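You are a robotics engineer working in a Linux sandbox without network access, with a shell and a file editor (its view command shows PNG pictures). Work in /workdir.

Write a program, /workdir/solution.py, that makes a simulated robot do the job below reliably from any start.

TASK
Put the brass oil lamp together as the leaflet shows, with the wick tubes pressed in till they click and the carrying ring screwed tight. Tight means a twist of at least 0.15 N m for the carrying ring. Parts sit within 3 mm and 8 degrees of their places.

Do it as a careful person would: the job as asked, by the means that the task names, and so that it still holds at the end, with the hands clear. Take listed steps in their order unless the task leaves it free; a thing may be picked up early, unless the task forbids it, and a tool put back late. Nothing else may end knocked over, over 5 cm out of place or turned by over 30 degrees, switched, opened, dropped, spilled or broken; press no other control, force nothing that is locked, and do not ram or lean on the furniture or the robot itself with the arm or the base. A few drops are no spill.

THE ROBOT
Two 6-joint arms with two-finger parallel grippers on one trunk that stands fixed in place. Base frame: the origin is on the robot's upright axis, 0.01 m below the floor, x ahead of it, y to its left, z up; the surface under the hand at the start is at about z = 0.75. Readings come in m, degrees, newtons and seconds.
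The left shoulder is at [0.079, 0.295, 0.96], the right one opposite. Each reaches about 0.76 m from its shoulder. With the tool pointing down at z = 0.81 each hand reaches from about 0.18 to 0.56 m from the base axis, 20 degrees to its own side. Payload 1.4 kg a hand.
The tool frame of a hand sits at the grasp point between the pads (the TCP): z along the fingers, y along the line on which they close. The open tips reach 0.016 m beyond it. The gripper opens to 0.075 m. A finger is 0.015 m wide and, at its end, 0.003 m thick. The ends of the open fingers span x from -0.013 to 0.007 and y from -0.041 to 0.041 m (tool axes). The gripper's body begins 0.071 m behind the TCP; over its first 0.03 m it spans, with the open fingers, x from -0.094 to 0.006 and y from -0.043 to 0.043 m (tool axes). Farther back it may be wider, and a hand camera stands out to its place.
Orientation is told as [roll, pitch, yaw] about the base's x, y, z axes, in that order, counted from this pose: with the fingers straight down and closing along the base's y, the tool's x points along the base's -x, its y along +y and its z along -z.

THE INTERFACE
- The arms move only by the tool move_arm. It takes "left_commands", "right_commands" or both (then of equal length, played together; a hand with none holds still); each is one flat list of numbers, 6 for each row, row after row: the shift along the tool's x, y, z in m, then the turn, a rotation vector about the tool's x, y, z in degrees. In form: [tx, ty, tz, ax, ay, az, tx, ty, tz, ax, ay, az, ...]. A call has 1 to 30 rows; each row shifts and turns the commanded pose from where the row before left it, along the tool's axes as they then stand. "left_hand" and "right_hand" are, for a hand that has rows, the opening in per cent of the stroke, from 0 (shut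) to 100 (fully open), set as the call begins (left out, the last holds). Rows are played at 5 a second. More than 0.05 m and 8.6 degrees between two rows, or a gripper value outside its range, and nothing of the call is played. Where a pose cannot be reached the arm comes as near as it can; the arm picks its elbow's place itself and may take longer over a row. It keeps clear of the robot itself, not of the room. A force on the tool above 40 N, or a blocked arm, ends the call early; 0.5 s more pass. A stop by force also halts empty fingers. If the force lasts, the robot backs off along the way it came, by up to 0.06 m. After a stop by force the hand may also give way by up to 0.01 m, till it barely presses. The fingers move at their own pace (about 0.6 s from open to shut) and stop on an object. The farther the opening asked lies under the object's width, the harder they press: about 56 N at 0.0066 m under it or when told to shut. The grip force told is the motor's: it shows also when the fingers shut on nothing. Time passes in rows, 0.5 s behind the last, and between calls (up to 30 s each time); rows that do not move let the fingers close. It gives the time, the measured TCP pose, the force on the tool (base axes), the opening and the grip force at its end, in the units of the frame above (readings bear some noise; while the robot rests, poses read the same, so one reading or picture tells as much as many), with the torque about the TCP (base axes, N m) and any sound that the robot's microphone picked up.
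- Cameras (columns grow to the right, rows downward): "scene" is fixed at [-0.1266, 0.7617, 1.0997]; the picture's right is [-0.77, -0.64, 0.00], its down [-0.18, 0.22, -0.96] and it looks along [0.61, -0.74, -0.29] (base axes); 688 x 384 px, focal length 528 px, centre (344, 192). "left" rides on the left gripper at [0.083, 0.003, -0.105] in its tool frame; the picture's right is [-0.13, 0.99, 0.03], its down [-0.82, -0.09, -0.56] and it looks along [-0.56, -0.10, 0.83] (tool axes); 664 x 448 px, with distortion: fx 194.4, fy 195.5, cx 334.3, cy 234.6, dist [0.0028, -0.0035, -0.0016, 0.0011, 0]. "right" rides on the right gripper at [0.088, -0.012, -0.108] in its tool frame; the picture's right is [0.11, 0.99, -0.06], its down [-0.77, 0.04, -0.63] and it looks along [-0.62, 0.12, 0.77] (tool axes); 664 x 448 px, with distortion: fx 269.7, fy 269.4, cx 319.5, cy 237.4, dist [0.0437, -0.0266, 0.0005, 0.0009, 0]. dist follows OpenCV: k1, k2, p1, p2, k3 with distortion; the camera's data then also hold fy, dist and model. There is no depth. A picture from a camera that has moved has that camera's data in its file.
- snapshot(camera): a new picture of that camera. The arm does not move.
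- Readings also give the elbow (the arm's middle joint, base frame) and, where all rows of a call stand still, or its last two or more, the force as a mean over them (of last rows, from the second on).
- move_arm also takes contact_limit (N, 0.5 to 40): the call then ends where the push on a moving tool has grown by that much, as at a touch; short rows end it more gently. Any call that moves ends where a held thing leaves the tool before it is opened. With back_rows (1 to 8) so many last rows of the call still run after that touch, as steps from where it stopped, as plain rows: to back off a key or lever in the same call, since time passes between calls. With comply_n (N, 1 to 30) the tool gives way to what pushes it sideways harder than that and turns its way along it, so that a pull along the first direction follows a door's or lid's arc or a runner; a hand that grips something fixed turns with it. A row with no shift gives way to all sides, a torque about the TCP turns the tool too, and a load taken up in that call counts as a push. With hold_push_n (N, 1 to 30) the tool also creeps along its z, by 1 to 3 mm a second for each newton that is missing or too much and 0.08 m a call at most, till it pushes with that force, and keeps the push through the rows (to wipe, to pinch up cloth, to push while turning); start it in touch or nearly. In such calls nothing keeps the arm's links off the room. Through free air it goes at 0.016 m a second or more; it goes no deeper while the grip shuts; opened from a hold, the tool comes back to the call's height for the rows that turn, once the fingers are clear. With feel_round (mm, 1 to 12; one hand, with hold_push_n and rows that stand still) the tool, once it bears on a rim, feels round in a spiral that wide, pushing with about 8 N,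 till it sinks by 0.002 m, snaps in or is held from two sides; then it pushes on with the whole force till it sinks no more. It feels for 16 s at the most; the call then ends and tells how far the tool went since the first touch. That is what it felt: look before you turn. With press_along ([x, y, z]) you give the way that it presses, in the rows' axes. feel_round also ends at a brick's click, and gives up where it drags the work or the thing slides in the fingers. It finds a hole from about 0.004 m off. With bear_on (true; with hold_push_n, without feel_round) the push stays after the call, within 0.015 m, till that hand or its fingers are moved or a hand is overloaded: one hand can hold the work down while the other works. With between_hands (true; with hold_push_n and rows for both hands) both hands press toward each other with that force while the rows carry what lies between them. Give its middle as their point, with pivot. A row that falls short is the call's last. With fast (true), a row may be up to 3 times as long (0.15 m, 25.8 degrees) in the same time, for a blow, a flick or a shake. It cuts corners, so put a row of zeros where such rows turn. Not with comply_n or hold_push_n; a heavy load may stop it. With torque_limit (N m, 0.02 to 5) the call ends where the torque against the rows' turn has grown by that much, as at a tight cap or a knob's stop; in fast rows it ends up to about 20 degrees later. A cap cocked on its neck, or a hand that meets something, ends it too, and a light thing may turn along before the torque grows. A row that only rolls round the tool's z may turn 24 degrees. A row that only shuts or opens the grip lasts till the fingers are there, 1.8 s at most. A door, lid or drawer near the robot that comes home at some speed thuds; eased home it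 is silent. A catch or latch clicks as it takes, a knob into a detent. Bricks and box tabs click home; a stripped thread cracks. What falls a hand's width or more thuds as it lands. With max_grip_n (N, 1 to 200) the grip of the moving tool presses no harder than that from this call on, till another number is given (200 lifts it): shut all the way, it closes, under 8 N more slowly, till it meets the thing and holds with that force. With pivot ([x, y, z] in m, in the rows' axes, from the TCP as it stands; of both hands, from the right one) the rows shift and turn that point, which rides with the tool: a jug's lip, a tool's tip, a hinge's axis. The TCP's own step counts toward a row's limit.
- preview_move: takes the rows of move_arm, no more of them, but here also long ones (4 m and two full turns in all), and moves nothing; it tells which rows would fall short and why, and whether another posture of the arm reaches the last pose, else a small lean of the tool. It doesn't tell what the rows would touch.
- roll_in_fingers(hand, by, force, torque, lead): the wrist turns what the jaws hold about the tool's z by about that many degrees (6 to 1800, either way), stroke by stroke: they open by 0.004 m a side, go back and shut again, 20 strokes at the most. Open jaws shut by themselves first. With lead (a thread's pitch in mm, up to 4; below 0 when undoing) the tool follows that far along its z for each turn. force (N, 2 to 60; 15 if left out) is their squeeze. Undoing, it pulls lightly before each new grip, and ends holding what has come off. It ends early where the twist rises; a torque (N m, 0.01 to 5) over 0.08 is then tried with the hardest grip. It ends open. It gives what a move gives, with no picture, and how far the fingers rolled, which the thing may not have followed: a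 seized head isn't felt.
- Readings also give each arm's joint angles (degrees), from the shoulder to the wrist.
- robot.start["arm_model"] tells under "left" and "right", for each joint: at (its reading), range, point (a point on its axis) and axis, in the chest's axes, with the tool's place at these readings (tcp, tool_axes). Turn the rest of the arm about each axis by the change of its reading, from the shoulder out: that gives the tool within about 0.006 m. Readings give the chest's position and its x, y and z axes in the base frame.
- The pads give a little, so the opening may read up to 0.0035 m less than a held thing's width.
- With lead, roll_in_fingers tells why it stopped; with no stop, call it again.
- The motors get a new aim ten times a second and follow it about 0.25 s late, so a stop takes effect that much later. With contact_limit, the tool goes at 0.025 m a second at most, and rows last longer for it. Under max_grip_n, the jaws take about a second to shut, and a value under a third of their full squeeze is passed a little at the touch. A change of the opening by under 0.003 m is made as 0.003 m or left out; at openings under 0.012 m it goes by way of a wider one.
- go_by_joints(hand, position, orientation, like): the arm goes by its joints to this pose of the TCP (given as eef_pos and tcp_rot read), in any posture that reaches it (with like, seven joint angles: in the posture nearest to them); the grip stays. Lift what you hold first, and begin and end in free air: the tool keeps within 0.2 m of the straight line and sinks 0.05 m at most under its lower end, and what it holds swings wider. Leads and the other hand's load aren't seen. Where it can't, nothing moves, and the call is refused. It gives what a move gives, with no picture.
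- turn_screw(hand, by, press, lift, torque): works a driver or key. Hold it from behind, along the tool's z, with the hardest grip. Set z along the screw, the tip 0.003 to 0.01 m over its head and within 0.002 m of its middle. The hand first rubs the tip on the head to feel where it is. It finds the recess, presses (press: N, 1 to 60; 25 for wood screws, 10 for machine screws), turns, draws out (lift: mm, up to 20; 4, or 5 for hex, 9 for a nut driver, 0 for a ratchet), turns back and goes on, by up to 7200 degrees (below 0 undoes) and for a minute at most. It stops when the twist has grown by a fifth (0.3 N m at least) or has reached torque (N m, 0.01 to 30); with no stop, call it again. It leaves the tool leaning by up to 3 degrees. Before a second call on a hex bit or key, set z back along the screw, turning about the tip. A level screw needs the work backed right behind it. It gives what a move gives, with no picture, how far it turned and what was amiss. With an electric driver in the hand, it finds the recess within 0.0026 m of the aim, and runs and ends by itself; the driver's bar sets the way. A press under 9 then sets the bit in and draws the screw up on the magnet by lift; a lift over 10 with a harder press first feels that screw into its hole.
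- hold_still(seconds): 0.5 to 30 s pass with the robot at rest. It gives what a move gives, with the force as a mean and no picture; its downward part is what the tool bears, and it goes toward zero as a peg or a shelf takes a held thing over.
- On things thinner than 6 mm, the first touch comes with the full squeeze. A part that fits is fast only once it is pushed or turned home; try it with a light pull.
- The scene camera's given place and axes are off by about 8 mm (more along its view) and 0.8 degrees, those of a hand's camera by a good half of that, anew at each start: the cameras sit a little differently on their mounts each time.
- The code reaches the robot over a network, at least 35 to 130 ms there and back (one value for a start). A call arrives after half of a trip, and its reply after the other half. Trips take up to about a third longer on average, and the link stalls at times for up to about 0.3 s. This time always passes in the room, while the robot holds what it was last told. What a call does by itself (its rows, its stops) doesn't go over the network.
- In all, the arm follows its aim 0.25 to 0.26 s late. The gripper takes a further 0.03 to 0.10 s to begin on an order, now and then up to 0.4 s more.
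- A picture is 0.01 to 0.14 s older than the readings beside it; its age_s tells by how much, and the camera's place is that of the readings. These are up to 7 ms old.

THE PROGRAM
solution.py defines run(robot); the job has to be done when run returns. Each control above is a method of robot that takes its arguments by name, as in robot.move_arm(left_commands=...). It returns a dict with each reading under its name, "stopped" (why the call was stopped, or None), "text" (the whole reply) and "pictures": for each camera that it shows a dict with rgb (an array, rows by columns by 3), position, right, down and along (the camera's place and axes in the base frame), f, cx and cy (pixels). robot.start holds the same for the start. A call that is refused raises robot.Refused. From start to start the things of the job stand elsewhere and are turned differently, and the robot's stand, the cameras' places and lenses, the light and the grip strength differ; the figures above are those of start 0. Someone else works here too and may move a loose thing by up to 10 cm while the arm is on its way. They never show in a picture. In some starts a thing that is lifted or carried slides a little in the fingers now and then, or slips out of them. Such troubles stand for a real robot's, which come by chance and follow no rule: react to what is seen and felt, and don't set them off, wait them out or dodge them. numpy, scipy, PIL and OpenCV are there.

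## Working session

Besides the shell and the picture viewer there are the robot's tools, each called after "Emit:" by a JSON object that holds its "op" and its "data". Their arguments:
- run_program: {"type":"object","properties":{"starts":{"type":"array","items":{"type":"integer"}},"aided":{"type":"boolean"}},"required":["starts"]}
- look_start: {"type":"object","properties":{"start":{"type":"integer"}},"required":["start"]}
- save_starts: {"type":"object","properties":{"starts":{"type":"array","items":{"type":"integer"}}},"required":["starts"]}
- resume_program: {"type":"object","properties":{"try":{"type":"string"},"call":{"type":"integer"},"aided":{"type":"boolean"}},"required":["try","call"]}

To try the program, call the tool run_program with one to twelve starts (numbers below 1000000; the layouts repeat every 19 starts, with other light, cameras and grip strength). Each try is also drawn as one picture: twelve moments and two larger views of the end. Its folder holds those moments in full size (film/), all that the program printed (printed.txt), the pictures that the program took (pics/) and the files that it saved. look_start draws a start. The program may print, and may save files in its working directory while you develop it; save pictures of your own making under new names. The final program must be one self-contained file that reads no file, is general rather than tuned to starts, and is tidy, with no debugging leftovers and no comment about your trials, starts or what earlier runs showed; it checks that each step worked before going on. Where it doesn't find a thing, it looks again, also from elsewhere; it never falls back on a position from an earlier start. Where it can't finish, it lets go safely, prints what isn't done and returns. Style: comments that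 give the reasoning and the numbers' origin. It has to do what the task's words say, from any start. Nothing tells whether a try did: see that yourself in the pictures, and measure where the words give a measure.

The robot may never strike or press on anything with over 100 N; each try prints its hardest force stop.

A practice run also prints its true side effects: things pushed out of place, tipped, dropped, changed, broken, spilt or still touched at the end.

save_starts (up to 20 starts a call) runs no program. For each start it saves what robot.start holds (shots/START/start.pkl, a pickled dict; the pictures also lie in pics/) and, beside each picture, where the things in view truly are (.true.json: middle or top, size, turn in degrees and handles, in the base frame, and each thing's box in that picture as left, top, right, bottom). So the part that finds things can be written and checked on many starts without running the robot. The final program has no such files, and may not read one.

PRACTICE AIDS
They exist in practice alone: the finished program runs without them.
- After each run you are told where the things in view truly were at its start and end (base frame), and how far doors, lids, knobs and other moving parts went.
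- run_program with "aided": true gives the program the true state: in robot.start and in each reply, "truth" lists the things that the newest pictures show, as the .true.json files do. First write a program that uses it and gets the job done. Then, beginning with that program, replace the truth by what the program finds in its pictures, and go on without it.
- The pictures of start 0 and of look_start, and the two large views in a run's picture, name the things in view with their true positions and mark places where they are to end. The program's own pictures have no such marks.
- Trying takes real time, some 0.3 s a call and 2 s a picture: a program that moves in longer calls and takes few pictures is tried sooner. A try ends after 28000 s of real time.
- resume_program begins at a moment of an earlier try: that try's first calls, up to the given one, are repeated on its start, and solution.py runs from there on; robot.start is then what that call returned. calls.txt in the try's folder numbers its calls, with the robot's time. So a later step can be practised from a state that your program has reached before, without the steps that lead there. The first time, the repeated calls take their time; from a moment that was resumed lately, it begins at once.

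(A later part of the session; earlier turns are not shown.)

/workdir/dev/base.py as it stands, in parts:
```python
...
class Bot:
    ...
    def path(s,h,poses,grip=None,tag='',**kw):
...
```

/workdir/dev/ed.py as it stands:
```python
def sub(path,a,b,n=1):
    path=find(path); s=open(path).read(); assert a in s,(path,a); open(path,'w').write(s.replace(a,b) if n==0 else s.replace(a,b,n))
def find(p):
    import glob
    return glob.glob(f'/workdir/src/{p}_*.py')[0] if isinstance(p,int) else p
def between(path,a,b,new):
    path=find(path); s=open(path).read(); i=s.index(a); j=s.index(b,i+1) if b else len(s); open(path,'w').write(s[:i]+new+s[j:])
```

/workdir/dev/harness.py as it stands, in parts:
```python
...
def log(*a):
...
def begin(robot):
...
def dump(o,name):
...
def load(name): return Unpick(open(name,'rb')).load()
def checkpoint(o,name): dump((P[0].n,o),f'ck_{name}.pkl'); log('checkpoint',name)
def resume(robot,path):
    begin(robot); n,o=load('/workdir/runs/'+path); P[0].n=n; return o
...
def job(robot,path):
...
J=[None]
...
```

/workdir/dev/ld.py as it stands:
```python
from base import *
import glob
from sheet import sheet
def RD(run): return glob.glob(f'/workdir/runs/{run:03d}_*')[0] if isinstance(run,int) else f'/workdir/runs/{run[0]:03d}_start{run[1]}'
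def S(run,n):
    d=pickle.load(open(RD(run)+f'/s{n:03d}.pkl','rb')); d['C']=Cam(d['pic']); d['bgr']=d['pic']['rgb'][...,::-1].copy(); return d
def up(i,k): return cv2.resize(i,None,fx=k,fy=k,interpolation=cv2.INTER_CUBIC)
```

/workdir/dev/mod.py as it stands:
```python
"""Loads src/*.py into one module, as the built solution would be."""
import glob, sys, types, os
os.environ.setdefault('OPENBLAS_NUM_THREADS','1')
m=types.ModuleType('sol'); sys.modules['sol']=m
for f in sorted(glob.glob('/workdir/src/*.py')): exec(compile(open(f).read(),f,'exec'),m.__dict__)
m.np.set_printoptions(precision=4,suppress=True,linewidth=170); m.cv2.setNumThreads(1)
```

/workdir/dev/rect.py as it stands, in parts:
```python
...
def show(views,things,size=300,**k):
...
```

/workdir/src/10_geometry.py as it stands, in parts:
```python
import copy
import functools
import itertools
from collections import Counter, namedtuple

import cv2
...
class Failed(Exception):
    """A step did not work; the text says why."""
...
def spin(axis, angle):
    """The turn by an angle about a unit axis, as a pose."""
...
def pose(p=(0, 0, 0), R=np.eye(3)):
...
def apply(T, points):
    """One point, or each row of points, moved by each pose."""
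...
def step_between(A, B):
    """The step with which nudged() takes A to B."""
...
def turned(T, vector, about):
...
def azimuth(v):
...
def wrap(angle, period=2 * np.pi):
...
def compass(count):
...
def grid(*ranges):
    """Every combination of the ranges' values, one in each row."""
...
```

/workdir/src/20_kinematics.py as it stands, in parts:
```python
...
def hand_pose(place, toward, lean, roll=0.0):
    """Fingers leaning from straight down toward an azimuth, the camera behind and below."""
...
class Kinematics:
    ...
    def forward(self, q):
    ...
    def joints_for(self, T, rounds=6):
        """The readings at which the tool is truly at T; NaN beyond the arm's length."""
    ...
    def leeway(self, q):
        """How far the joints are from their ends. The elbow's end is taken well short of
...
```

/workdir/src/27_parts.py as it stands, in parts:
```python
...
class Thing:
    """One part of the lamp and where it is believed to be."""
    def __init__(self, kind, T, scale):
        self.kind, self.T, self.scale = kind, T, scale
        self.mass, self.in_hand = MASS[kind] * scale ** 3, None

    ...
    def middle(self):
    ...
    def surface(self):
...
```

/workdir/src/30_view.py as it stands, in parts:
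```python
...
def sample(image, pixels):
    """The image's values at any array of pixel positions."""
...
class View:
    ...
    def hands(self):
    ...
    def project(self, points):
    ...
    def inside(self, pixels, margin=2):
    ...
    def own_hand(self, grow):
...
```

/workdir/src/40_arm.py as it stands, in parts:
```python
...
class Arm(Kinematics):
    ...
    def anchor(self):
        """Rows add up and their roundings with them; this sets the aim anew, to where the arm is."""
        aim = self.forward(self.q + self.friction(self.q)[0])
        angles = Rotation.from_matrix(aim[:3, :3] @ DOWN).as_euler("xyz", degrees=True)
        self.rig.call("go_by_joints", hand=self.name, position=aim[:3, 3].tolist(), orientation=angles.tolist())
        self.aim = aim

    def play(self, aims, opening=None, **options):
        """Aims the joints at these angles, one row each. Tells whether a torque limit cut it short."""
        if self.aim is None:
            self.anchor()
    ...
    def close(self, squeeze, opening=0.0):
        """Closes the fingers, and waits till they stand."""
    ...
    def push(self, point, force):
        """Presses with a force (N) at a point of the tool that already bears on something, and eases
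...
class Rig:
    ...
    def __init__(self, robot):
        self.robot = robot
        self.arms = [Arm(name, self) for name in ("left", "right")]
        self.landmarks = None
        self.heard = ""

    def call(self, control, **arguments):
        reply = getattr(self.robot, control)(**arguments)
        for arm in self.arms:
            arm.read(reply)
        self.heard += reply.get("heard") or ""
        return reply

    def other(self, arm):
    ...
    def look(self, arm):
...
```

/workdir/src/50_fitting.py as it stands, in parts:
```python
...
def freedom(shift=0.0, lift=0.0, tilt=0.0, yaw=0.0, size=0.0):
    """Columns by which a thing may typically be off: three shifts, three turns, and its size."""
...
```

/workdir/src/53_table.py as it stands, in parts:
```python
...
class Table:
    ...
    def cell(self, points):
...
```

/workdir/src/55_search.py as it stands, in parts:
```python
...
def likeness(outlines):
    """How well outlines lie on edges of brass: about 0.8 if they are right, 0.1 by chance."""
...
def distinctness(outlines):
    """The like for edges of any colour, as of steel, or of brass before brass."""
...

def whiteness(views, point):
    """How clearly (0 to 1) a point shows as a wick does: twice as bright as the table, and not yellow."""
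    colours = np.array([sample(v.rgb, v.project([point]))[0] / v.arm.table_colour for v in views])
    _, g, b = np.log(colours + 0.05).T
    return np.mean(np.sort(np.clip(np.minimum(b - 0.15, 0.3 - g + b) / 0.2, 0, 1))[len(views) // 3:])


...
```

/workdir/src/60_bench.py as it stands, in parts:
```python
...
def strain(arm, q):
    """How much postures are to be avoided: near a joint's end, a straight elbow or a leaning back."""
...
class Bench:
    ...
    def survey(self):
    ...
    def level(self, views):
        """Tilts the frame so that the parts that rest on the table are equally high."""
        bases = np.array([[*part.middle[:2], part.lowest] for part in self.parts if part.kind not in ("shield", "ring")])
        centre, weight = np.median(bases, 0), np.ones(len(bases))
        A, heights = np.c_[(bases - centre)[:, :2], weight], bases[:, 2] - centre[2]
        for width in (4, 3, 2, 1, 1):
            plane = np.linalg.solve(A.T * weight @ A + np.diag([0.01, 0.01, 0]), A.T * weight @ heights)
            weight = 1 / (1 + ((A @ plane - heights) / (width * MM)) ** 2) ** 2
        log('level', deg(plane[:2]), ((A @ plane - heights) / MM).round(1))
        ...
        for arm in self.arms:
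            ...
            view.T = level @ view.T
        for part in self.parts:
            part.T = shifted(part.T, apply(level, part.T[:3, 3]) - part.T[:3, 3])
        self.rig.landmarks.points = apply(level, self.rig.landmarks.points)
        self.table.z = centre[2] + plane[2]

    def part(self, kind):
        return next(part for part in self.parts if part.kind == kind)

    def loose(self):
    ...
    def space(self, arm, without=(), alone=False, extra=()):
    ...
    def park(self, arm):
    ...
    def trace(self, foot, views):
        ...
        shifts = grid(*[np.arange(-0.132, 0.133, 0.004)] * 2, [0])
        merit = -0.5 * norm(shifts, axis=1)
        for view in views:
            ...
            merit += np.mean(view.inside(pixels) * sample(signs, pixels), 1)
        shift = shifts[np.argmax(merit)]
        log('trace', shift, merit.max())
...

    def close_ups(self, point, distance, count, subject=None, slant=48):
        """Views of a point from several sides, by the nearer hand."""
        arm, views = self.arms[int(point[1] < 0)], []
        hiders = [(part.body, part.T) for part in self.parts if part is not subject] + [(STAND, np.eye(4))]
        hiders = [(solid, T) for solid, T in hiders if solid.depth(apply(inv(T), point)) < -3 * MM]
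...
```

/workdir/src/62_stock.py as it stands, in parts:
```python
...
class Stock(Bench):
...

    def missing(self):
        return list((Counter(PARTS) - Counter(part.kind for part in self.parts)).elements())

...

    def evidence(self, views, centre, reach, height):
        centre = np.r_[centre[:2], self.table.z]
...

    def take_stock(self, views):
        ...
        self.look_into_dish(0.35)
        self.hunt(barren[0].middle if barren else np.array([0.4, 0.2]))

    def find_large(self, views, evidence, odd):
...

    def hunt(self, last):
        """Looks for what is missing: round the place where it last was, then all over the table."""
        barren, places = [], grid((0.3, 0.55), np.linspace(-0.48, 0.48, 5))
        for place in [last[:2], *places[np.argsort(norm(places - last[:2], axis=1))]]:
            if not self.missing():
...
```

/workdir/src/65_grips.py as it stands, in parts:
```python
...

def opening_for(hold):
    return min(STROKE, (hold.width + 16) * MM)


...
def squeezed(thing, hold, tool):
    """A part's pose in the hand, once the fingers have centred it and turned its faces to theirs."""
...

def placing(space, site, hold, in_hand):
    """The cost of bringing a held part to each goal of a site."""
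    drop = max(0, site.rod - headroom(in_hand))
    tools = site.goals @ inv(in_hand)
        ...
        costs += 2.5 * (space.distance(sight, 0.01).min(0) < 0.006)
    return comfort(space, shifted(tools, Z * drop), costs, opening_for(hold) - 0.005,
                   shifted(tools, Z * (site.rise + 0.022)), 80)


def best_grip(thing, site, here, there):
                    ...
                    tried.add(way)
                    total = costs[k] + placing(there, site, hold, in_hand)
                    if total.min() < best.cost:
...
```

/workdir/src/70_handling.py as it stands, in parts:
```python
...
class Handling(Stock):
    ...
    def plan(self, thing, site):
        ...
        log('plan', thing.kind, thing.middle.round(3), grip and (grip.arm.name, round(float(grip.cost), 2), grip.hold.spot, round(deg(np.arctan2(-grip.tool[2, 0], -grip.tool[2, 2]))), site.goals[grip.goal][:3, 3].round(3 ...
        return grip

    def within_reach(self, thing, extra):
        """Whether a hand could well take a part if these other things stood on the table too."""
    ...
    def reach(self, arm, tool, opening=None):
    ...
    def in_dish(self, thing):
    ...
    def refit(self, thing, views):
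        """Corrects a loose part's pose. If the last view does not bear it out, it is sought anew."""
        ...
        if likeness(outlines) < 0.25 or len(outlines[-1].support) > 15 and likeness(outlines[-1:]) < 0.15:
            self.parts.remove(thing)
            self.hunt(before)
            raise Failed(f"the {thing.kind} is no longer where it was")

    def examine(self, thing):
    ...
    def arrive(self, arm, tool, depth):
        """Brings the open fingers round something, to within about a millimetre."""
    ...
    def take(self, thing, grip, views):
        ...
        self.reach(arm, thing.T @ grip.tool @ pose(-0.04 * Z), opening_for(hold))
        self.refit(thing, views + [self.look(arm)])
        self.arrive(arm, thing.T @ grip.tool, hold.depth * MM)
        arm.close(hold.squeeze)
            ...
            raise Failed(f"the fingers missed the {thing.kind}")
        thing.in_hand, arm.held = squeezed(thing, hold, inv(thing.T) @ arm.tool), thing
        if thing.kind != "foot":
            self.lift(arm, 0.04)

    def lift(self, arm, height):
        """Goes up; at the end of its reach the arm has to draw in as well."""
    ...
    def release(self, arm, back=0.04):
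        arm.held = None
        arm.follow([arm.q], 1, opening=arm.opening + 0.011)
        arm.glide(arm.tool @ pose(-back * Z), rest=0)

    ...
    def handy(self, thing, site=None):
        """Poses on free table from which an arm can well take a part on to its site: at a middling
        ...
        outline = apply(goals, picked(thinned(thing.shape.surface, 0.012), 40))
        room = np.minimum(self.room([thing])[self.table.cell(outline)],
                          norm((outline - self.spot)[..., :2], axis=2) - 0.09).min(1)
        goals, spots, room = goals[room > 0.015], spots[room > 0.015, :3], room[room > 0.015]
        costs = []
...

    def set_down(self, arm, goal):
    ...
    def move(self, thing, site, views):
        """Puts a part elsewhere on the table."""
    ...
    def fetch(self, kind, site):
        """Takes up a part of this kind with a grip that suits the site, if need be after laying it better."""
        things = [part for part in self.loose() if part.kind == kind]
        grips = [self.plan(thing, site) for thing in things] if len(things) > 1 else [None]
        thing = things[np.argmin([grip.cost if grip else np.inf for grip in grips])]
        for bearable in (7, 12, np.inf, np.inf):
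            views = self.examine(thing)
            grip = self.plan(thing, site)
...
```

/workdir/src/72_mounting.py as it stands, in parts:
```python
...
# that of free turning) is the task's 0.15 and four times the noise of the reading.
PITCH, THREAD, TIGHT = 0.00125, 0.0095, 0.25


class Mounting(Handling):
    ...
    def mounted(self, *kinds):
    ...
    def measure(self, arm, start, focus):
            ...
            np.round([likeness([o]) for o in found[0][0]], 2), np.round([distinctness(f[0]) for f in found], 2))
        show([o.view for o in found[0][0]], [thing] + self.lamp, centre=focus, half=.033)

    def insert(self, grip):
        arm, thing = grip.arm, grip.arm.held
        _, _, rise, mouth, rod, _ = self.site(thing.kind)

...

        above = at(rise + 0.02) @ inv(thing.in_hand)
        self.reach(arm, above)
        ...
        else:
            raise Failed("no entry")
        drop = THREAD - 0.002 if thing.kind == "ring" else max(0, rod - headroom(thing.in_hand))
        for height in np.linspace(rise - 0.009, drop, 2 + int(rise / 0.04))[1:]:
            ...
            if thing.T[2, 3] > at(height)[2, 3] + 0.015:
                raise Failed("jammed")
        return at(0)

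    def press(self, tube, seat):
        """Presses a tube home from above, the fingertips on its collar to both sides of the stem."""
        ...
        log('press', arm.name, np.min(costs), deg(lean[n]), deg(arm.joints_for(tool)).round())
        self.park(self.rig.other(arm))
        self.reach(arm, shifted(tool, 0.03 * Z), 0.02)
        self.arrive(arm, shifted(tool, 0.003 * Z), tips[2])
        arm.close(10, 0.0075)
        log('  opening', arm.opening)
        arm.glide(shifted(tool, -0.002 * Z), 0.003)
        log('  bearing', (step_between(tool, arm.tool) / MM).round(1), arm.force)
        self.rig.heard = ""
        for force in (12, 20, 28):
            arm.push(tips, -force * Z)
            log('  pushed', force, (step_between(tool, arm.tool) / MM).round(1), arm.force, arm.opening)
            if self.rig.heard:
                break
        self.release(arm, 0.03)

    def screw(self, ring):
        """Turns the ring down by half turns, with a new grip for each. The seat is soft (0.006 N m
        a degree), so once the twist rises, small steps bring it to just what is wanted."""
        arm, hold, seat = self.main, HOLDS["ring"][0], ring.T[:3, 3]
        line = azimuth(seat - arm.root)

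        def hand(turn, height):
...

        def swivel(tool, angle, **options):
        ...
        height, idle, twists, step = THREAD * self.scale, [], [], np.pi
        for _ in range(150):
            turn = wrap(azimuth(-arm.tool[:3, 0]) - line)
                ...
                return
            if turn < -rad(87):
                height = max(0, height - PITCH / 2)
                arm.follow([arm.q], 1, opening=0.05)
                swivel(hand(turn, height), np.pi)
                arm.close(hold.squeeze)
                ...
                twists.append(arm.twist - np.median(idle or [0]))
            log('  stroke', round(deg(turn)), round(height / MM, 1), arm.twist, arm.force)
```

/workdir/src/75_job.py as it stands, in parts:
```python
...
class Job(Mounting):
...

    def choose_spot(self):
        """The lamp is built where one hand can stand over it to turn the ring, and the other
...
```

```bash
cd /workdir && ./lg 120 170 | tail -n +7
```

```text
866 1495s mass 0.06345086675889913
871 1502s measure [-0.4 -1.1  2.9 24.7 -0.9 -0.4] lamp [  0.   -0.7  -0.4 -10.1] [0.42 0.55] [0.63 0.49]
874 1505s measure [ -0.2  -0.6  -0.5 -10.4  -1.2  -2.3] lamp [ 0.  -0.   0.3  3.3] [0.24 0.42] [0.56 0.53]
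877 1509s trimmed True [ 0.  -0.2  3.5  0.9 -0.2 -5. ]
878 1512s entered [ -0.1  -2.   -7.6 -23.7  19.9  -6. ] [-2.4 -1.7  0.8]
880 1512s measure [  0.3   1.3   0.3  38.1 -19.5  -0.3] lamp [-0.1 -0.4 -0.3  1.4] [0.28 0.38] [0.53 0.51]
881 1514s lowered 0.0075 [-0.1  0.   0.5  7.8 -0.6 -0.9] [-3.8 -2.6 -2.5] 0.0059
885 1530s   stroke 55 9.4 0.08 [-1.6 -1.9 -1. ]
890 1542s   regrip 0.0057 [-1.2  3.1  0.3  1.3 -5.7 10. ]
891 1549s   stroke 91 8.8 0.04 [-2.2 -2.7  0.9]
896 1561s   regrip 0.0057 [-1.1  2.3  0.2  4.1 -7.1  6.9]
897 1567s   stroke 92 8.2 0.04 [-1.8 -2.6  0.2]
902 1578s   regrip 0.0057 [-1.2  3.1  0.4  7.  -5.8  6.9]
903 1586s   stroke 93 7.6 0.03 [-1.9 -1.7  0.1]
904 1587s   stroke -86 7.6 0.07 [-2.2 -3.9  0.5]
909 1599s   regrip 0.0057 [-1.5  3.2  0.8  4.5 -2.2  2. ]
910 1604s   stroke 90 6.9 0.03 [-2.4 -2.4  0.1]
915 1616s   regrip 0.0057 [-1.3  2.9  0.8  3.  -8.1  7.8]
916 1623s   stroke 91 6.3 0.09 [-2.3 -2.5 -0.9]
921 1635s   regrip 0.0057 [ -0.7   2.4   0.2   5.1 -11.1   9.3]
922 1640s   stroke 93 5.7 0.06 [-2.9 -2.5 -0.5]
927 1652s   regrip 0.0057 [-0.1  1.9  0.2  3.9 -9.3  1.9]
928 1658s   stroke 93 5.1 0.03 [-1.3 -2.7  1.3]
929 1660s   stroke -87 5.1 0.09 [-2.4 -1.5  0.1]
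934 1671s   regrip 0.0057 [-1.3  2.6  0.5  6.5 -8.4  5.1]
935 1677s   stroke 91 4.4 0.03 [-2.5 -1.8 -0.5]
940 1688s   regrip 0.0057 [-0.8  1.5  0.9  0.5 -5.8 10.4]
941 1695s   stroke 92 3.8 0.07 [-1.8 -2.5 -0.6]
946 1707s   regrip 0.0057 [-1.2  3.2  1.1  6.  -7.6  8.2]
947 1714s   stroke 93 3.2 0.07 [-2.6 -3.   0. ]
948 1716s   stroke -87 3.2 0.08 [-2.2 -2.3 -0.6]
953 1727s   regrip 0.0057 [-1.1  2.8  1.3  6.3 -1.5  3.7]
954 1733s   stroke 90 2.6 0.05 [-2.5 -1.9  0.6]
959 1744s   regrip 0.0057 [-0.8  2.5  0.8  2.5 -9.6  8.4]
960 1751s   stroke 91 1.9 0.07 [-2.  -3.   0.3]
965 1762s   regrip 0.0057 [-1.   2.5  0.6  5.1 -7.8  7.8]
966 1769s   stroke 93 1.3 0.03 [-2.1 -2.9  1. ]
967 1770s   stroke -87 1.3 0.04 [-2.5 -3.7  0.5]
972 1782s   regrip 0.0057 [-0.5  1.9  0.9  5.3 -5.8  4.3]
973 1787s     move_arm {'stopped': 'stopped in row 20 (right hand): the torque grew by the amount asked; the commanded pose is now the measured one', 'stopped in row 20 (
973 1787s   stroke 91 0.7 -0.25 [0.7 0.8 0.1]
975 1789s   stroke -46 0.7 0.25 [-2.4 -2.2  0.8]
976 1790s   stroke -50 0.7 0.33 [-0.3 -2.3  0.1]
977 1791s   stroke -54 0.7 0.36 [-2.1 -2.3  0. ]
979 1794s checkpoint ring
979 1794s plan shield [ 0.555 -0.308  0.779] ('right', 0.62, (0, 0, 50), 24, array([ 0.427, -0.13 ,  0.888]))
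979 1794s plan shield [ 0.497 -0.314  0.779] ('right', 0.27, (0, 0, 50), 24, array([ 0.427, -0.13 ,  0.888]))
985 1805s refit shield [ 0.2  0.4 -0.8] [0.49 0.48]
985 1805s plan shield [ 0.497 -0.314  0.778] ('right', 0.35, (0, 0, 50), 24, array([ 0.427, -0.13 ,  0.888]))
988 1809s refit shield [-0.1  0.2  0. ] [0.46 0.48 0.43]
993 1816s   arrived [-0.4  0.4 -0.1]
995 1818s   closed 0.0019 [ 0.5 -0.1  0.5 12.8 -4.1 -8.2]
998 1825s mass 0.06433649751704293
1003 1831s measure [-2.1 -0.8  2.5  1.6 -5.6 -4.3] lamp [  1.1  -0.    0.8 -11.3] [0.54 0.63] [0.65 0.58]
1006 1833s measure [-0.3 -0.2  0.7 -6.8  4.3  0.3] lamp [-0.3 -0.3  0.1  3.1] [0.52 0.6 ] [0.64 0.59]
1011 1840s trimmed True [ 0.   0.2  2.9  2.7 14.9  1.2]
1012 1842s entered [-0.3  0.5  0.5  2.3 19.7  2.1] [-2.5 -1.4  2.3]
1014 1842s measure [-0.7  0.6  0.3 -5.   5.   5.2] lamp [ 0.9 -0.6 -0.1 -7.1] [0.48 0.64] [0.65 0.62]
1014 1842s missed [-1.2  2.1  1.  -2.6 24.7 14.3] [-2.5 -1.4  2.3]
1017 1844s measure [ 0.1 -0.1 -0.6  3.6 -1.9 -0.6] lamp [-0.6  0.7  0.5  0.4] [0.42 0.55] [0.58 0.62]
1019 1848s trimmed True [ 0.2  0.3  1.7  9.5  3.3 -2.1]
1020 1849s entered [-0.5  0.6 -7.5  1.6 23.3 -1.1] [-0.6  0.3  0. ]
1022 1849s measure [ 0.4 -0.1  0.1  8.1 -2.8 -1.9] lamp [ 0.2  0.2 -0.2 -1.6] [0.45 0.53] [0.6  0.64]
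1023 1851s lowered 0.0 [-0.1  0.3 -0.1  4.3  2.7 -1.1] [3.1 1.5 0.5] 0.0019
1033 1869s refit shield [ 0.6  1.2 -2.4] [0.4  0.57]
1033 1869s plan shield [ 0.556 -0.307  0.777] ('right', 0.81, (0, 0, 50), 24, array([0.329, 0.029, 0.889]))
1036 1874s refit shield [ 0.5 -0.   0.2] [0.39 0.56 0.41]
1039 1879s   arrived [ 0.6 -0.   1. ]
1041 1882s   closed 0.0019 [ 0.5 -1.1  0.9 16.8 -7.7 -2.2]
1044 1889s mass 0.0504880125263474
1049 1894s measure [-0.8 -0.   2.4  3.7 -3.  -4.9] lamp [-0.4  1.7 -1.3 22.6] [0.54 0.41] [0.59 0.63]
1052 1896s measure [ -0.4   0.5   0.3 -13.7   1.6   5. ] lamp [ 0.2 -0.2 -0.2 -2. ] [0.46 0.25] [0.55 0.58]
1058 1905s trimmed True [  0.6   0.2   3.3 -18.   -2.8   4.8]
1059 1906s entered [ -0.4  -0.3  -6.5 -32.5  15.3   5.7] [-1.  -0.3 -0.3]
1061 1906s measure [-0.1  0.1 -0.6  6.9  4.2 -4.5] lamp [-0.4  0.5 -0.   2.9] [0.48 0.2 ] [0.56 0.58]
1062 1908s lowered 0.0 [-0.  -0.2  0.3 -5.3  3.  -0.9] [2.3 3.4 0.2] 0.0019
1064 1911s checkpoint shields
```

View /workdir/runs/034_start14/film.png

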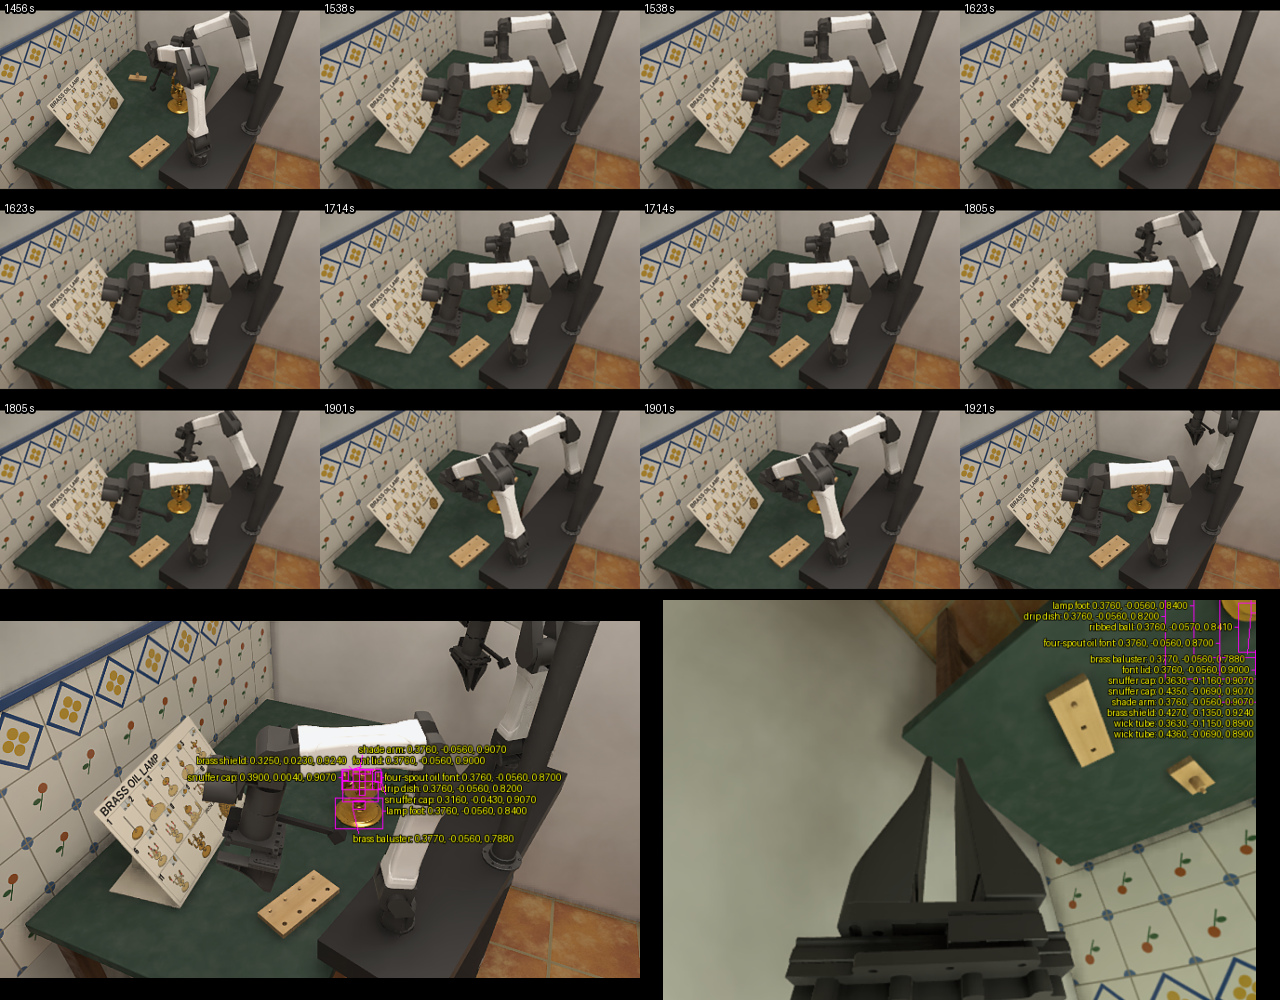

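```bash
cd /workdir
cat dev/leaf.py; ls tmp | head -50
```

```text
from ld import *; from tr import *
C={0:[22,105,206,85,264,204,110,276],1:[77,229,205,97,273,181,203,318],2:[97,243,211,109,273,181,205,318],3:[52,244,200,86,274,183,182,346],4:[115,167,243,73,281,168,198,271],5:[151,143,245,103,296,186,222,260],6:[148,114,266,45,313,139,212,219],7:[104,196,235,102,290,191,197,312],8:[46,144,218,44,291,160,162,292],9:[227,-12,398,3,386,111,233,95],10:[4,201,195,43,277,163,137,323],11:[262,-8,404,25,380,122,261,79],12:[51,222,177,131,242,226,158,352],13:[229,-10,393,14,382,125,226,96],14:[102,193,204,102,267,190,190,308],15:[43,165,240,47,299,160,146,278],16:[282,25,421,69,402,158,272,113],17:[122,205,221,81,281,148,222,265],18:[97,147,207,132,247,244,158,280],19:[3,91,200,58,265,185,110,265]}
W,H=480,345; out=[]
for s,c in C.items():
    c=np.float32(c).reshape(4,2)
    Hm=cv2.getPerspectiveTransform(c,np.float32([[0,0],[W,0],[W,H],[0,H]]))
    out.append(cv2.warpPerspective(cv2.imread(f'../shots/{s}/pics/000_scene.png'),Hm,(W,H),flags=cv2.INTER_CUBIC)[25:])
    z=[t for t in truth(s) if t['name']=='lamp foot'][0]['foot_top_z'][0]
    print(s,Cam(start(s)['pictures']['scene']).onz(c[2:],z)[:,:2].ravel().round(2))
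sheet(out,4,'../tmp/a.png',1,list(C))
L14.pkl
a.png
b.png
ba0.pkl
ba13.pkl
ba2.pkl
free14.pkl
map00.png
map02.png
map03.png
map05.png
map10.png
map11.png
map14.png
map15.png
map16.png
map17.png
map18.png
match0.pkl
match13.pkl
match2.pkl
o1
s.png
sfm0.pkl
sfm13.pkl
sfm2.pkl
```

```bash
cd /workdir && cat > solution.py <<'E'
import sys; sys.path.insert(0,'/workdir/dev')
from rect import *
@guarded
def run(robot):
    j=job(robot,'034_start14/ck_ring.pkl'); arm=j.main
    j.rig.call('hold_still',seconds=.5); arm.aim=None
    sol.TIGHT=0.8; sol.THREAD=0.0005
    ring=j.part('ring'); j.screw(ring); j.release(arm)
E
```

```text
(no output)
```

Emit:
{"op": "resume_program", "data": {"try": "034_start14", "call": 977}}

```text
start 14: the program ran to its end; ended at 1871 s after 50 calls; force stops 0; side effects: lamp finial is still touched; picture: runs/035_start14/film.png
truly, at the start (base frame, m): lamp foot middle [0.466, 0.017, 0.84], turned -89.0 degrees; brass baluster middle [0.597, 0.005, 0.76], turned -157.0 degrees; drip dish middle [0.487, 0.241, 0.748], turned -67.0 degrees; ribbed ball middle [0.437, 0.335, 0.749], turned -149.0 degrees; four-spout oil font middle [0.427, -0.194, 0.756], turned 113.0 degrees; font lid middle [0.317, -0.083, 0.749], turned -123.0 degrees; snuffer cap middle [0.33, 0.478, 0.751], turned -128.0 degrees; snuffer cap middle [0.496, 0.152, 0.751], turned -135.0 degrees; snuffer cap middle [0.522, 0.303, 0.745], turned -9.0 degrees; snuffer cap middle [0.431, 0.165, 0.751], turned 158.0 degrees; shade arm middle [0.709, -0.063, 0.759], turned -145.0 degrees; brass shield middle [0.497, -0.319, 0.78], turned -173.0 degrees; brass shield middle [0.556, -0.313, 0.78], turned -77.0 degrees; wick tube middle [0.502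, 0.346, 0.746], turned 131.0 degrees; wick tube middle [0.205, 0.234, 0.746], turned 176.0 degrees; wick tube middle [0.354, 0.08, 0.746], turned 175.0 degrees
truly, at the end (base frame, m): lamp foot middle [0.375, -0.056, 0.84], turned -94.0 degrees; brass baluster middle [0.375, -0.056, 0.788], turned -146.0 degrees; drip dish middle [0.375, -0.056, 0.82], turned -72.0 degrees; ribbed ball middle [0.375, -0.056, 0.841], turned 179.0 degrees; four-spout oil font middle [0.375, -0.055, 0.87], turned 117.0 degrees; font lid middle [0.375, -0.055, 0.9], turned -127.0 degrees; snuffer cap middle [0.357, -0.114, 0.907], turned 140.0 degrees; snuffer cap middle [0.394, 0.003, 0.907], turned -167.0 degrees; snuffer cap middle [0.317, -0.037, 0.907], turned 139.0 degrees; snuffer cap middle [0.433, -0.074, 0.907], turned 121.0 degrees; shade arm middle [0.375, -0.055, 0.907], turned -63.0 degrees; brass shield middle [0.497, -0.319, 0.78], turned -173.0 degrees; brass shield middle [0.556, -0.313, 0.78], turned -77.0 degrees; wick tube middle [0.357, -0.113, 0.89], turned 149.0 degrees; wick tube middle [0.317, -0.037, 0.89], turned 171.0 degrees; wick tube middle [0.433, -0.074, 0.89], turned -149.0 degrees
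```

```bash
cd /workdir && ./lg 400 100 | head -40
```

```text
== /workdir/runs/035_start14
982 1795s     move_arm {'stopped': 'stopped in row 4 (right hand): the torque grew by the amount ask
982 1795s   stroke -58 0.5 -0.39 [1.1 1.1 2.8]
984 1797s   stroke -65 0.5 0.46 [-2.3 -2.6  0.8]
985 1798s   stroke -69 0.5 0.52 [-2.9 -2.4 -0.9]
986 1799s   stroke -73 0.5 0.51 [-2.3 -2.7  0.1]
987 1801s   stroke -76 0.5 0.54 [-2.5 -3.1 -0.6]
988 1802s   stroke -79 0.5 0.56 [-1.9 -3.7 -0.2]
989 1803s   stroke -82 0.5 0.6 [-0.9 -4.2  0.7]
990 1804s   stroke -85 0.5 0.67 [-0.6 -4.5  0.3]
991 1806s   stroke -87 0.5 0.54 [-1.9 -3.8  0.1]
996 1817s   regrip 0.0057 [-0.7  2.7  1.1  6.5 -9.5 22. ]
997 1819s   stroke 94 0.0 0.69 [ 2.7 -0.4  1.7]
998 1821s   stroke 92 0.0 0.6 [ 4.5 -0.3  3.3]
999 1822s   stroke 89 0.0 0.64 [2.9 0.2 1.9]
1000 1824s   stroke 87 0.0 0.65 [3.2 0.8 0.7]
1001 1826s   stroke 84 0.0 0.67 [4.7 0.6 2.2]
1002 1828s   stroke 82 0.0 0.71 [3.2 0.3 2.3]
1003 1829s   stroke 80 0.0 0.7 [3.2 0.3 1.9]
1004 1831s   stroke 77 0.0 0.7 [3.  0.3 1.7]
1005 1832s   stroke 75 0.0 0.8 [ 3.3 -0.4  1.5]
1006 1834s   stroke 73 0.0 0.7 [ 2.3 -0.8  2.3]
1007 1836s   stroke 71 0.0 0.67 [1.6 0.3 1.5]
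1008 1838s   stroke 69 0.0 0.65 [3.7 0.8 1.4]
1009 1839s   stroke 67 0.0 0.79 [ 2.9 -1.   5.5]
1010 1840s   stroke 65 0.0 0.73 [ 3.  -0.6  5.2]
1011 1842s   stroke 63 0.0 0.67 [ 2.1 -0.4  2.3]
1012 1844s   stroke 61 0.0 0.67 [ 0.8 -2.5  3.3]
1013 1846s   stroke 58 0.0 0.64 [-0.2 -3.1  0.8]
1014 1847s   stroke 56 0.0 0.67 [-1.9 -4.  -0.6]
1015 1849s   stroke 53 0.0 0.73 [-2.  -3.4 -0.7]
1016 1850s   stroke 51 0.0 0.66 [-1.  -3.  -0.8]
1017 1852s   stroke 49 0.0 0.63 [-1.6 -3.  -0.7]
1018 1854s   stroke 46 0.0 0.61 [-2.3 -2.9 -1. ]
1019 1855s   stroke 44 0.0 0.61 [-1.3 -3.5 -1.5]
1020 1857s   stroke 41 0.0 0.51 [-2.  -2.1  0.4]
1021 1858s   stroke 39 0.0 0.62 [-2.3 -3.2 -1.1]
1022 1860s   stroke 36 0.0 0.55 [-1.1 -1.  -1.1]
1023 1862s   stroke 33 0.0 0.59 [-1.3 -1.8 -0.7]
1024 1863s   stroke 30 0.0 0.66 [-2.3 -3.8  0.2]
```

```bash
cd /workdir && ./lg 3 200; cd dev && python - <<'E'
from ed import *
sub(10,"import copy\n","import contextlib\nimport copy\n")
sub(40,'''        self.rig.call("go_by_joints", hand=self.name, position=aim[:3, 3].tolist(), orientation=angles.tolist())
        self.aim = aim
''','''        try:
            self.rig.call("go_by_joints", hand=self.name, position=aim[:3, 3].tolist(), orientation=angles.tolist())
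            self.aim = aim
        except self.rig.robot.Refused:   # the old aim holds; after a stop, that is the measured pose
            self.aim = self.forward(self.q) if self.aim is None else self.aim
''')
sub(55,'''def whiteness(''','''def brassiness(view, points):
    """How far a view shows brass (up to 1) or bare table (down to -1) at each set of points."""
    pixels = view.project(points)
    signs = (np.float32(view.colour[..., 3]) - view.bare) / 255 * ~view.own_hand(4)
    return np.mean(view.inside(pixels) * sample(signs, pixels), -1)


def whiteness(''')
between(60,"        merit = -0.5 * norm(shifts","        shift = shifts[","        merit = sum(brassiness(view, foot.core + shifts[:, None]) for view in views) - 0.5 * norm(shifts, axis=1)\n")
sub(60,'''by the nearer hand."""
        arm, views = self.arms[int(point[1] < 0)], []
''','''by the nearer of the empty hands."""
        arm, views = min(self.arms, key=lambda arm: (bool(arm.held), norm(arm.root - point))), []
''')
# grips: placing by opening
sub(65,"def placing(space, site, hold, in_hand):","def placing(space, site, width, in_hand):")
sub(65,"costs, opening_for(hold) - 0.005,\n","costs, width + LET_GO,\n")
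sub(65,"placing(there, site, hold, in_hand)","placing(there, site, hold.width * MM, in_hand)")
sub(65,"\n\ndef opening_for","\nLET_GO = 0.011   # how much the fingers open to let a part go\n\n\ndef opening_for")
sub(70,"arm.opening + 0.011","arm.opening + LET_GO")
sub(27,"self.mass, self.in_hand = MASS[kind] * scale ** 3, None","self.mass = MASS[kind] * scale ** 3\n        self.in_hand = self.home = None   # once it is taken: its pose in the tool's frame, and where it was")
sub(70,"        thing.in_hand, arm.held = squeezed(thing, hold, inv(thing.T) @ arm.tool), thing\n","        thing.in_hand, thing.home, arm.held = squeezed(thing, hold, inv(thing.T) @ arm.tool), thing.T, thing\n")
sub(70,"                return grip\n","                return grip.arm\n")
sub(70,'''if need be after laying it better."""
        things = [part for part in self.loose() if part.kind == kind]
''','''if need be after laying it
        better. Returns the arm that holds it."""
        things = [part for part in self.loose() if part.kind == kind]
        if not things:
            raise Failed(f"no {kind} is to be found")
''')
sub(70,'''            self.parts.remove(thing)
            self.hunt(before)
''','''            self.lose(thing)
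''')
sub(62,'''    def evidence(self''','''    def lose(self, thing):
        self.parts.remove(thing)
        self.trail = thing.middle

    def evidence(self''')
sub(62,'''    def missing(self''','''    trail = np.array([0.4, 0.0])   # where the search for what is missing begins

    def missing(self''')
sub(62,'''        self.hunt(barren[0].middle if barren else np.array([0.4, 0.2]))
''','''        self.trail = barren[0].middle if barren else self.trail
''')
sub(62,"def hunt(self, last):","def hunt(self):"); sub(62,"[last[:2], *places[np.argsort(norm(places - last[:2], axis=1))]]","[self.trail[:2], *places[np.argsort(norm(places - self.trail[:2], axis=1))]]")
# mounting
between(72,'    def insert(self','        above = at(','''    def insert(self, arm):
        """Brings the held part into its seat, or as far down the rod as the hand can go with it."""
        thing, site = arm.held, self.site(arm.held.kind)
        rise, mouth = site.rise, site.mouth
        costs = placing(self.space(arm, alone=True), site, arm.opening, thing.in_hand)
        if np.isinf(costs.min()):
            raise Failed(f"the {thing.kind} cannot be put in as it is held")

        def at(height):
            return self.site(thing.kind).goals[np.argmin(costs)] @ pose(Z * height)

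        self.park(self.rig.other(arm))
''')
sub(72,"max(0, rod - headroom","max(0, site.rod - headroom")
sub(72,'''        return at(0)
''','''        thing.T, arm.held = at(THREAD * self.scale * (thing.kind == "ring")), None
        self.lamp.append(thing)
''')
sub(72,'raise Failed("no entry")','raise Failed(f"the {thing.kind} does not go in")')
sub(72,'raise Failed("jammed")','raise Failed(f"the {thing.kind} has jammed")')
sub(72,"def press(self, tube, seat):","def press(self, tube):")
sub(72,'''        self.rig.heard = ""
        for force in (12, 20, 28):
            arm.push(tips, -force * Z)
''','''        for force in (12, 20, 28, 34):
            arm.push(tips, -force * Z)
''')
sub(72,'''            if self.rig.heard:
                break
        self.release(arm, 0.03)
''','''            if self.rig.heard & CLICKS:
                return self.release(arm, 0.03)
        raise Failed("the tube does not click")
''')
sub(72,"0.0095, 0.25\n",'0.0095, 0.25\nCLICKS = {"snap", "click"}\n')
sub(40,'self.heard = ""','self.heard = set()'); sub(40,'''self.heard += reply.get("heard") or ""''','''self.heard.update(re.findall("[a-z]+", str(reply.get("heard") or "")))''')
sub(10,"import itertools\n","import itertools\nimport re\n")
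sub(72,'''        show([o.view for o in found[0][0]], [thing] + self.lamp, centre=focus, half=.033)
''','''        show([o.view for o in found[0][0]], [thing] + self.lamp, centre=focus, half=.033)
        if self.lamp[0] in self.doubted or distinctness(found[1][0]) < 0.2:
            raise Failed("the lamp is not where it was")
''')
sub(72,'''        arm, hold, seat = self.main, HOLDS["ring"][0], ring.T[:3, 3]
''','''        arm, hold, seat = self.main, HOLDS["ring"][0], self.lamp[0].at(0, 0, sum(STACK.values()))
''')
between(72,"        self.park(self.rig.other(arm))\n        height, idle","        for _ in range(150)",'''        self.park(self.rig.other(arm))
        height, idle, twists, step = ring.T[2, 3] - seat[2], [], [], np.pi
        if arm.opening > 0.012:
            tool = hand(wrap(azimuth(ring.T[:3, 0]) - line, np.pi), height)
            self.reach(arm, tool @ pose(-0.04 * Z), opening_for(hold))
            self.arrive(arm, tool, 0)
            arm.close(hold.squeeze)
''')
sub(72,"if turn < -rad(87):","if turn < -rad(86):")
sub(72,"swivel(hand(turn, height), np.pi)","swivel(hand(turn, height), rad(178))")
sub(72,"arm.twist, arm.force)\n","arm.twist, arm.force)\n        raise Failed(\"the ring does not get tight\")\n")
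between(75,'    def choose_spot',None,'''    unfastened = None   # a tube or the ring that is in its place but not yet fast

    def left(self):
        return list((Counter(STEPS) - Counter(part.kind for part in self.lamp)).elements())

    def choose_spot(self):
        """The lamp is built where one hand can stand over it to turn the ring, and the other
        still reaches it well. The lane leads from the foot's place to there."""
        foot = self.part("foot")
        self.main = main = self.arms[int(self.part("ring").middle[1] < 0)]
        spots = grid(np.arange(0.34, 0.5, 0.01), np.arange(-0.3, 0.301, 0.01), [foot.T[2, 3]])
        lanes = np.linspace(foot.T[:3, 3], spots, 12)
        room = self.room(self.parts)[self.table.cell(lanes)]
        tools = hand_pose(spots + Z * 0.25 * self.scale, azimuth(spots - main.root) + rad([[-90], [0], [90]]), rad(20))
        q = main.joints_for(tools, 3)
        costs = np.where(main.leeway(q) > 0.04, 0.5 * strain(main, q), 99 * norm(spots - main.root, axis=1)).max(0)
        costs += ((norm((spots - self.rig.other(main).root)[:, :2], axis=1) - 0.46) / 0.08) ** 2
        costs += (np.maximum(0, 0.13 - room[-1]) / 0.04) ** 2 + (np.maximum(0, 0.39 - spots[:, 0]) / 0.04) ** 2
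        costs += np.maximum(0, 0.078 - room[3:]).sum(0) / 0.0002
        costs += 0.7 * sum(self.gap(part, lanes).min(0) < 0.085 for part in self.parts if part is not foot)
        self.lane = lanes[:, np.argmin(costs)]
        log('spot', self.lane[-1], costs.min(), [float(norm((self.lane[-1] - a.root)[:2]).round(3)) for a in self.arms])

    @staticmethod
    def gap(part, places):
        return cKDTree(part.surface[:, :2]).query(places[..., :2])[0]

    def make_room(self):
        """Moves the parts that lie in the dish, in the lane, or where the lamp will bar the way to them."""
        spot = self.lane[-1]
        font = pose(spot + 0.113 * Z) @ spin(Z, azimuth(spot - self.main.root) + np.pi / 4)
        lamp = [Thing("foot", pose(spot), self.scale), Thing("font", font, self.scale)]
        for thing in self.loose():
            if thing.kind != "foot" and (self.in_dish(thing) or self.gap(thing, self.lane[1:]).min() < 0.085
                                         or not self.within_reach(thing, lamp)):
                views = self.examine(thing)
                self.move(thing, self.handy(thing), views)

    def set_foot(self):
        self.choose_spot()
        self.make_room()
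        foot = self.part("foot")
        if norm(self.lane[-1] - self.lane[0]) > 0.015:
            views = self.examine(foot)
            self.move(foot, Site(pose(self.lane[-1]) @ spin(Z, compass(24)), 0, 0), views)
        views = self.close_ups(foot.middle, 0.27, 4, foot, 70)
        outlines = fit(views, [([foot], freedom(0.004, 0.002, 0.005, 0, 0.01))], self.parts, 0.006)[0][0]
        log('foot', foot.T[:3, 3], foot.T[:3, 2], foot.scale, self.scale, likeness(outlines))
        if foot in self.doubted or norm(foot.T[:3, 3] - self.lane[-1]) > 0.025:
            raise Failed("the foot is not on its spot")
        self.lamp.append(foot)
        self.lane[:] = foot.T[:3, 3]

    def mount(self, kind):
        arm = self.fetch(kind, self.site(kind))
        thing = arm.held
        self.rig.heard.clear()
        for tries_left in (2, 1, 0):
            try:
                self.insert(arm)
                break
            except Failed as trouble:
                log('RETRY', trouble)
                self.back_off(arm)
                if not (arm.held and tries_left):
                    raise
                self.inspect()
        if kind in ("tube", "ring"):
            self.unfastened = thing
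        if kind != "ring":
            self.release(arm)
            self.confirm(thing)

    def fasten(self, part):
        if part.kind == "tube":
            self.press(part)
        else:
            self.screw(part)
            self.release(self.main)
        self.unfastened = None

    def seated(self, views, part):
        """Whether views show a part of the lamp in its seat."""
        solids = [(other.body, other.T) for other in self.parts]
        twin = copy.copy(part)
        found = fit(views, [([twin], freedom(0.001, 0.001, 0.01, 0.01))], [p for p in self.parts if p is not part], 0.002)
        log('   seated', part.kind, np.round([brassiness(view, part.core) for view in views], 2), np.round([distinctness([o]) for o in found[0][0]], 2),
            round(distinctness(found[0][0]), 2), round(likeness(found[0][0]), 2), (step_between(part.T, twin.T) / MM).round(1)[[0, 1, 2, 5]])
        return True

    def confirm(self, thing):
        views = [self.look(arm) for arm in self.arms]
        dump((views, self.lamp), 'cf_%02d.pkl' % len(self.lamp))
        if not self.seated(views, thing):
            self.inspect()

    def inspect(self):
        """Measures the lamp from all sides. A part that is not in its seat counts as lost."""
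        foot = self.lamp[0]
        self.doubted = [part for part in self.doubted if part is not foot]
        views = self.close_ups(foot.at(0, 0, 130), 0.27, 4, foot, 70)
        if foot in self.doubted:
            raise Failed("the lamp is not where it was")
        fit(views, [(self.lamp, freedom(0.004, 0.001, 0.002))], self.parts, 0.006)
        self.lane[:] = foot.T[:3, 3]
        for group in filter(None, (self.mounted("font", "tube", "cap"), self.mounted("arm", "shield"))):
            turns = turned(np.eye(4), np.outer(rad(np.arange(-44, 45, 2)), Z), foot.middle)
            points = apply(turns, np.vstack([part.core for part in group]))
            turn = turns[np.argmax(sum(brassiness(view, points) for view in views))]
            for part in group:
                part.T = turn @ part.T
            fit(views, [(group, freedom(yaw=0.05))], self.parts, 0.004)
            log('   yaw', group[0].kind, deg(azimuth(turn[:3, 0])).round(), deg(azimuth(group[0].T[:3, 0])).round(1))
        dump((views, self.lamp), 'in_%02d.pkl' % len(self.lamp))
        for part in self.lamp[1:]:
            self.seated(views, part)

    def back_off(self, arm):
        """Takes a hand out of the work, with its part if it still has it."""
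        thing = arm.held
        with contextlib.suppress(Failed):
            if thing:
                arm.close(HOLDS[thing.kind][0].squeeze)
        if thing and arm.opening < 0.8 * MM:
            arm.held = None
            self.lose(thing)
        with contextlib.suppress(Failed):
            if arm.held and thing.kind != "foot":
                top = self.part("foot").at(0, 0, ROD_TOP)
                threaded = norm((thing.middle - top)[:2]) < 0.02
                self.lift(arm, 0.025 + threaded * max(0, top[2] - thing.lowest))
            elif norm(arm.q - PARK) > 0.1 and arm.opening < STROKE - 0.002:
                self.release(arm)

    def withdraw(self):
        """Empties and parks both hands. A held part goes back to where it was taken."""
        for arm in sorted(self.arms, key=lambda arm: -arm.opening):
            self.back_off(arm)
            if arm.held:
                self.set_down(arm, arm.held.home)
            self.park(arm)

    def catch_up(self):
        """Looks into what the pictures have put in doubt, and for what is missing."""
        while self.doubted:
            part = self.doubted[0]
            self.doubted = [other for other in self.doubted if other is not part]
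            if part in self.lamp:
                self.inspect()
            elif part in self.parts:
                self.examine(part)
        self.hunt()

    def advance(self):
        """Does the next thing that is to be done. Tells whether there was one."""
        if self.unfastened:
            self.fasten(self.unfastened)
            return True
        self.catch_up()
        if not self.lamp:
            self.set_foot()
        elif self.left():
            kind = self.left()[0]
            if kind in ("dish", "font"):
                self.make_room()
            if kind in ("lid", "ring"):   # the last chances to get at what is under them
                self.inspect()
            self.mount(self.left()[0])
        else:
            self.inspect()
            return bool(self.left())
        checkpoint(self, '%02d' % len(self.lamp))
        return True

    def assemble(self):
        setbacks, troubled = Counter(), False
        while True:
            try:
                if troubled:
                    self.withdraw()
                    self.doubted += self.lamp[:1]
                    troubled = False
                    self.catch_up()
                if not self.advance():
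                    return
            except Failed as trouble:
                print(f"setback: {trouble}")
                log('SETBACK', trouble)
                troubled = True
                setbacks[len(self.lamp)] += 1
                checkpoint(self, 'setback%d' % setbacks.total())
                if setbacks[len(self.lamp)] > 6:
                    raise


def run(robot):
    job = Job(Rig(robot))
    try:
        job.take_stock(job.survey())
        checkpoint(job, 'stock')
        job.assemble()
        print("the lamp is put together")
    except Failed as trouble:
        steps = [f"fastening the {job.unfastened.kind}"] if job.unfastened else []
        print(f"given up, since {trouble}; not done: {', '.join(steps + job.left())}")
    with contextlib.suppress(Failed):
        job.withdraw()
''')
sub(70,'''        room = np.minimum(self.room([thing])[self.table.cell(outline)],
                          norm((outline - self.spot)[..., :2], axis=2) - 0.09).min(1)
''','''        lane = cKDTree(self.lane[:, :2]).query(self.table.spots)[0].reshape(self.table.heights.shape)
        room = np.minimum(self.room([thing]), lane - 0.09)[self.table.cell(outline)].min(1)
''')
sub(70,'''        self.refit(thing, views + [self.look(arm)])
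''','''        view = self.look(arm)
        if self.part("foot") in self.doubted:
            raise Failed("the foot is not where it was")
        self.refit(thing, views + [view])
''')
sub(60,'''        return next(part for part in self.parts if part.kind == kind)
''','''        for part in self.parts:
            if part.kind == kind:
                return part
        raise Failed(f"no {kind} is to be found")
''')
sub('harness.py',"def checkpoint(o,name): dump","def checkpoint(o,name): J[0]=o; dump")
sub('harness.py',"def resume(","sol.checkpoint=checkpoint\ndef resume(")
E
cd .. && cat > dev/full.py <<'E'
import sys; sys.path.insert(0,'/workdir/dev')
from rect import *
@guarded
def run(robot):
    sol.run(begin(robot)); log('END',J[0].left())
E
cp dev/full.py solution.py; rm runs/028_*/ck_0[0-9]*.pkl runs/028_*/ck_1[01]*.pkl runs/028_*/ck_{crash,room,foot}.pkl
cat > rs <<'E'
#!/bin/bash
# summary of the last run (or run $1)
n=${1:-$(basename $(ls -d /workdir/runs/*/ | tail -1) | cut -c1-3)}
for x in /workdir/runs/${n}_*; do echo "== $x $(grep -c missed $x/log.txt) misses"; grep -E "SETBACK|RETRY|CRASH|END|trace|doubted|hunt|thud|crack|leant|slid|yaw arm" $x/log.txt | cut -c1-${2:-200} | head -${3:-24}; done
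E
chmod +x rs
```

```text
== /workdir/runs/035_start14
1029 1871s     move_arm {'stopped': 'stopped in row 3 (right hand): the held thing left the tool; the commanded pose is now the measured one', 'stopped in row 3 (right hand)': 'the held thing left the
1029 1871s CRASH Failed('the right arm was stopped: stopped in row 3 (right hand): the held thing left the tool; the commanded pose is now the measured one') ['harness.py:49', 'solution.py:8', '72_mou
1029 1871s checkpoint crash
```

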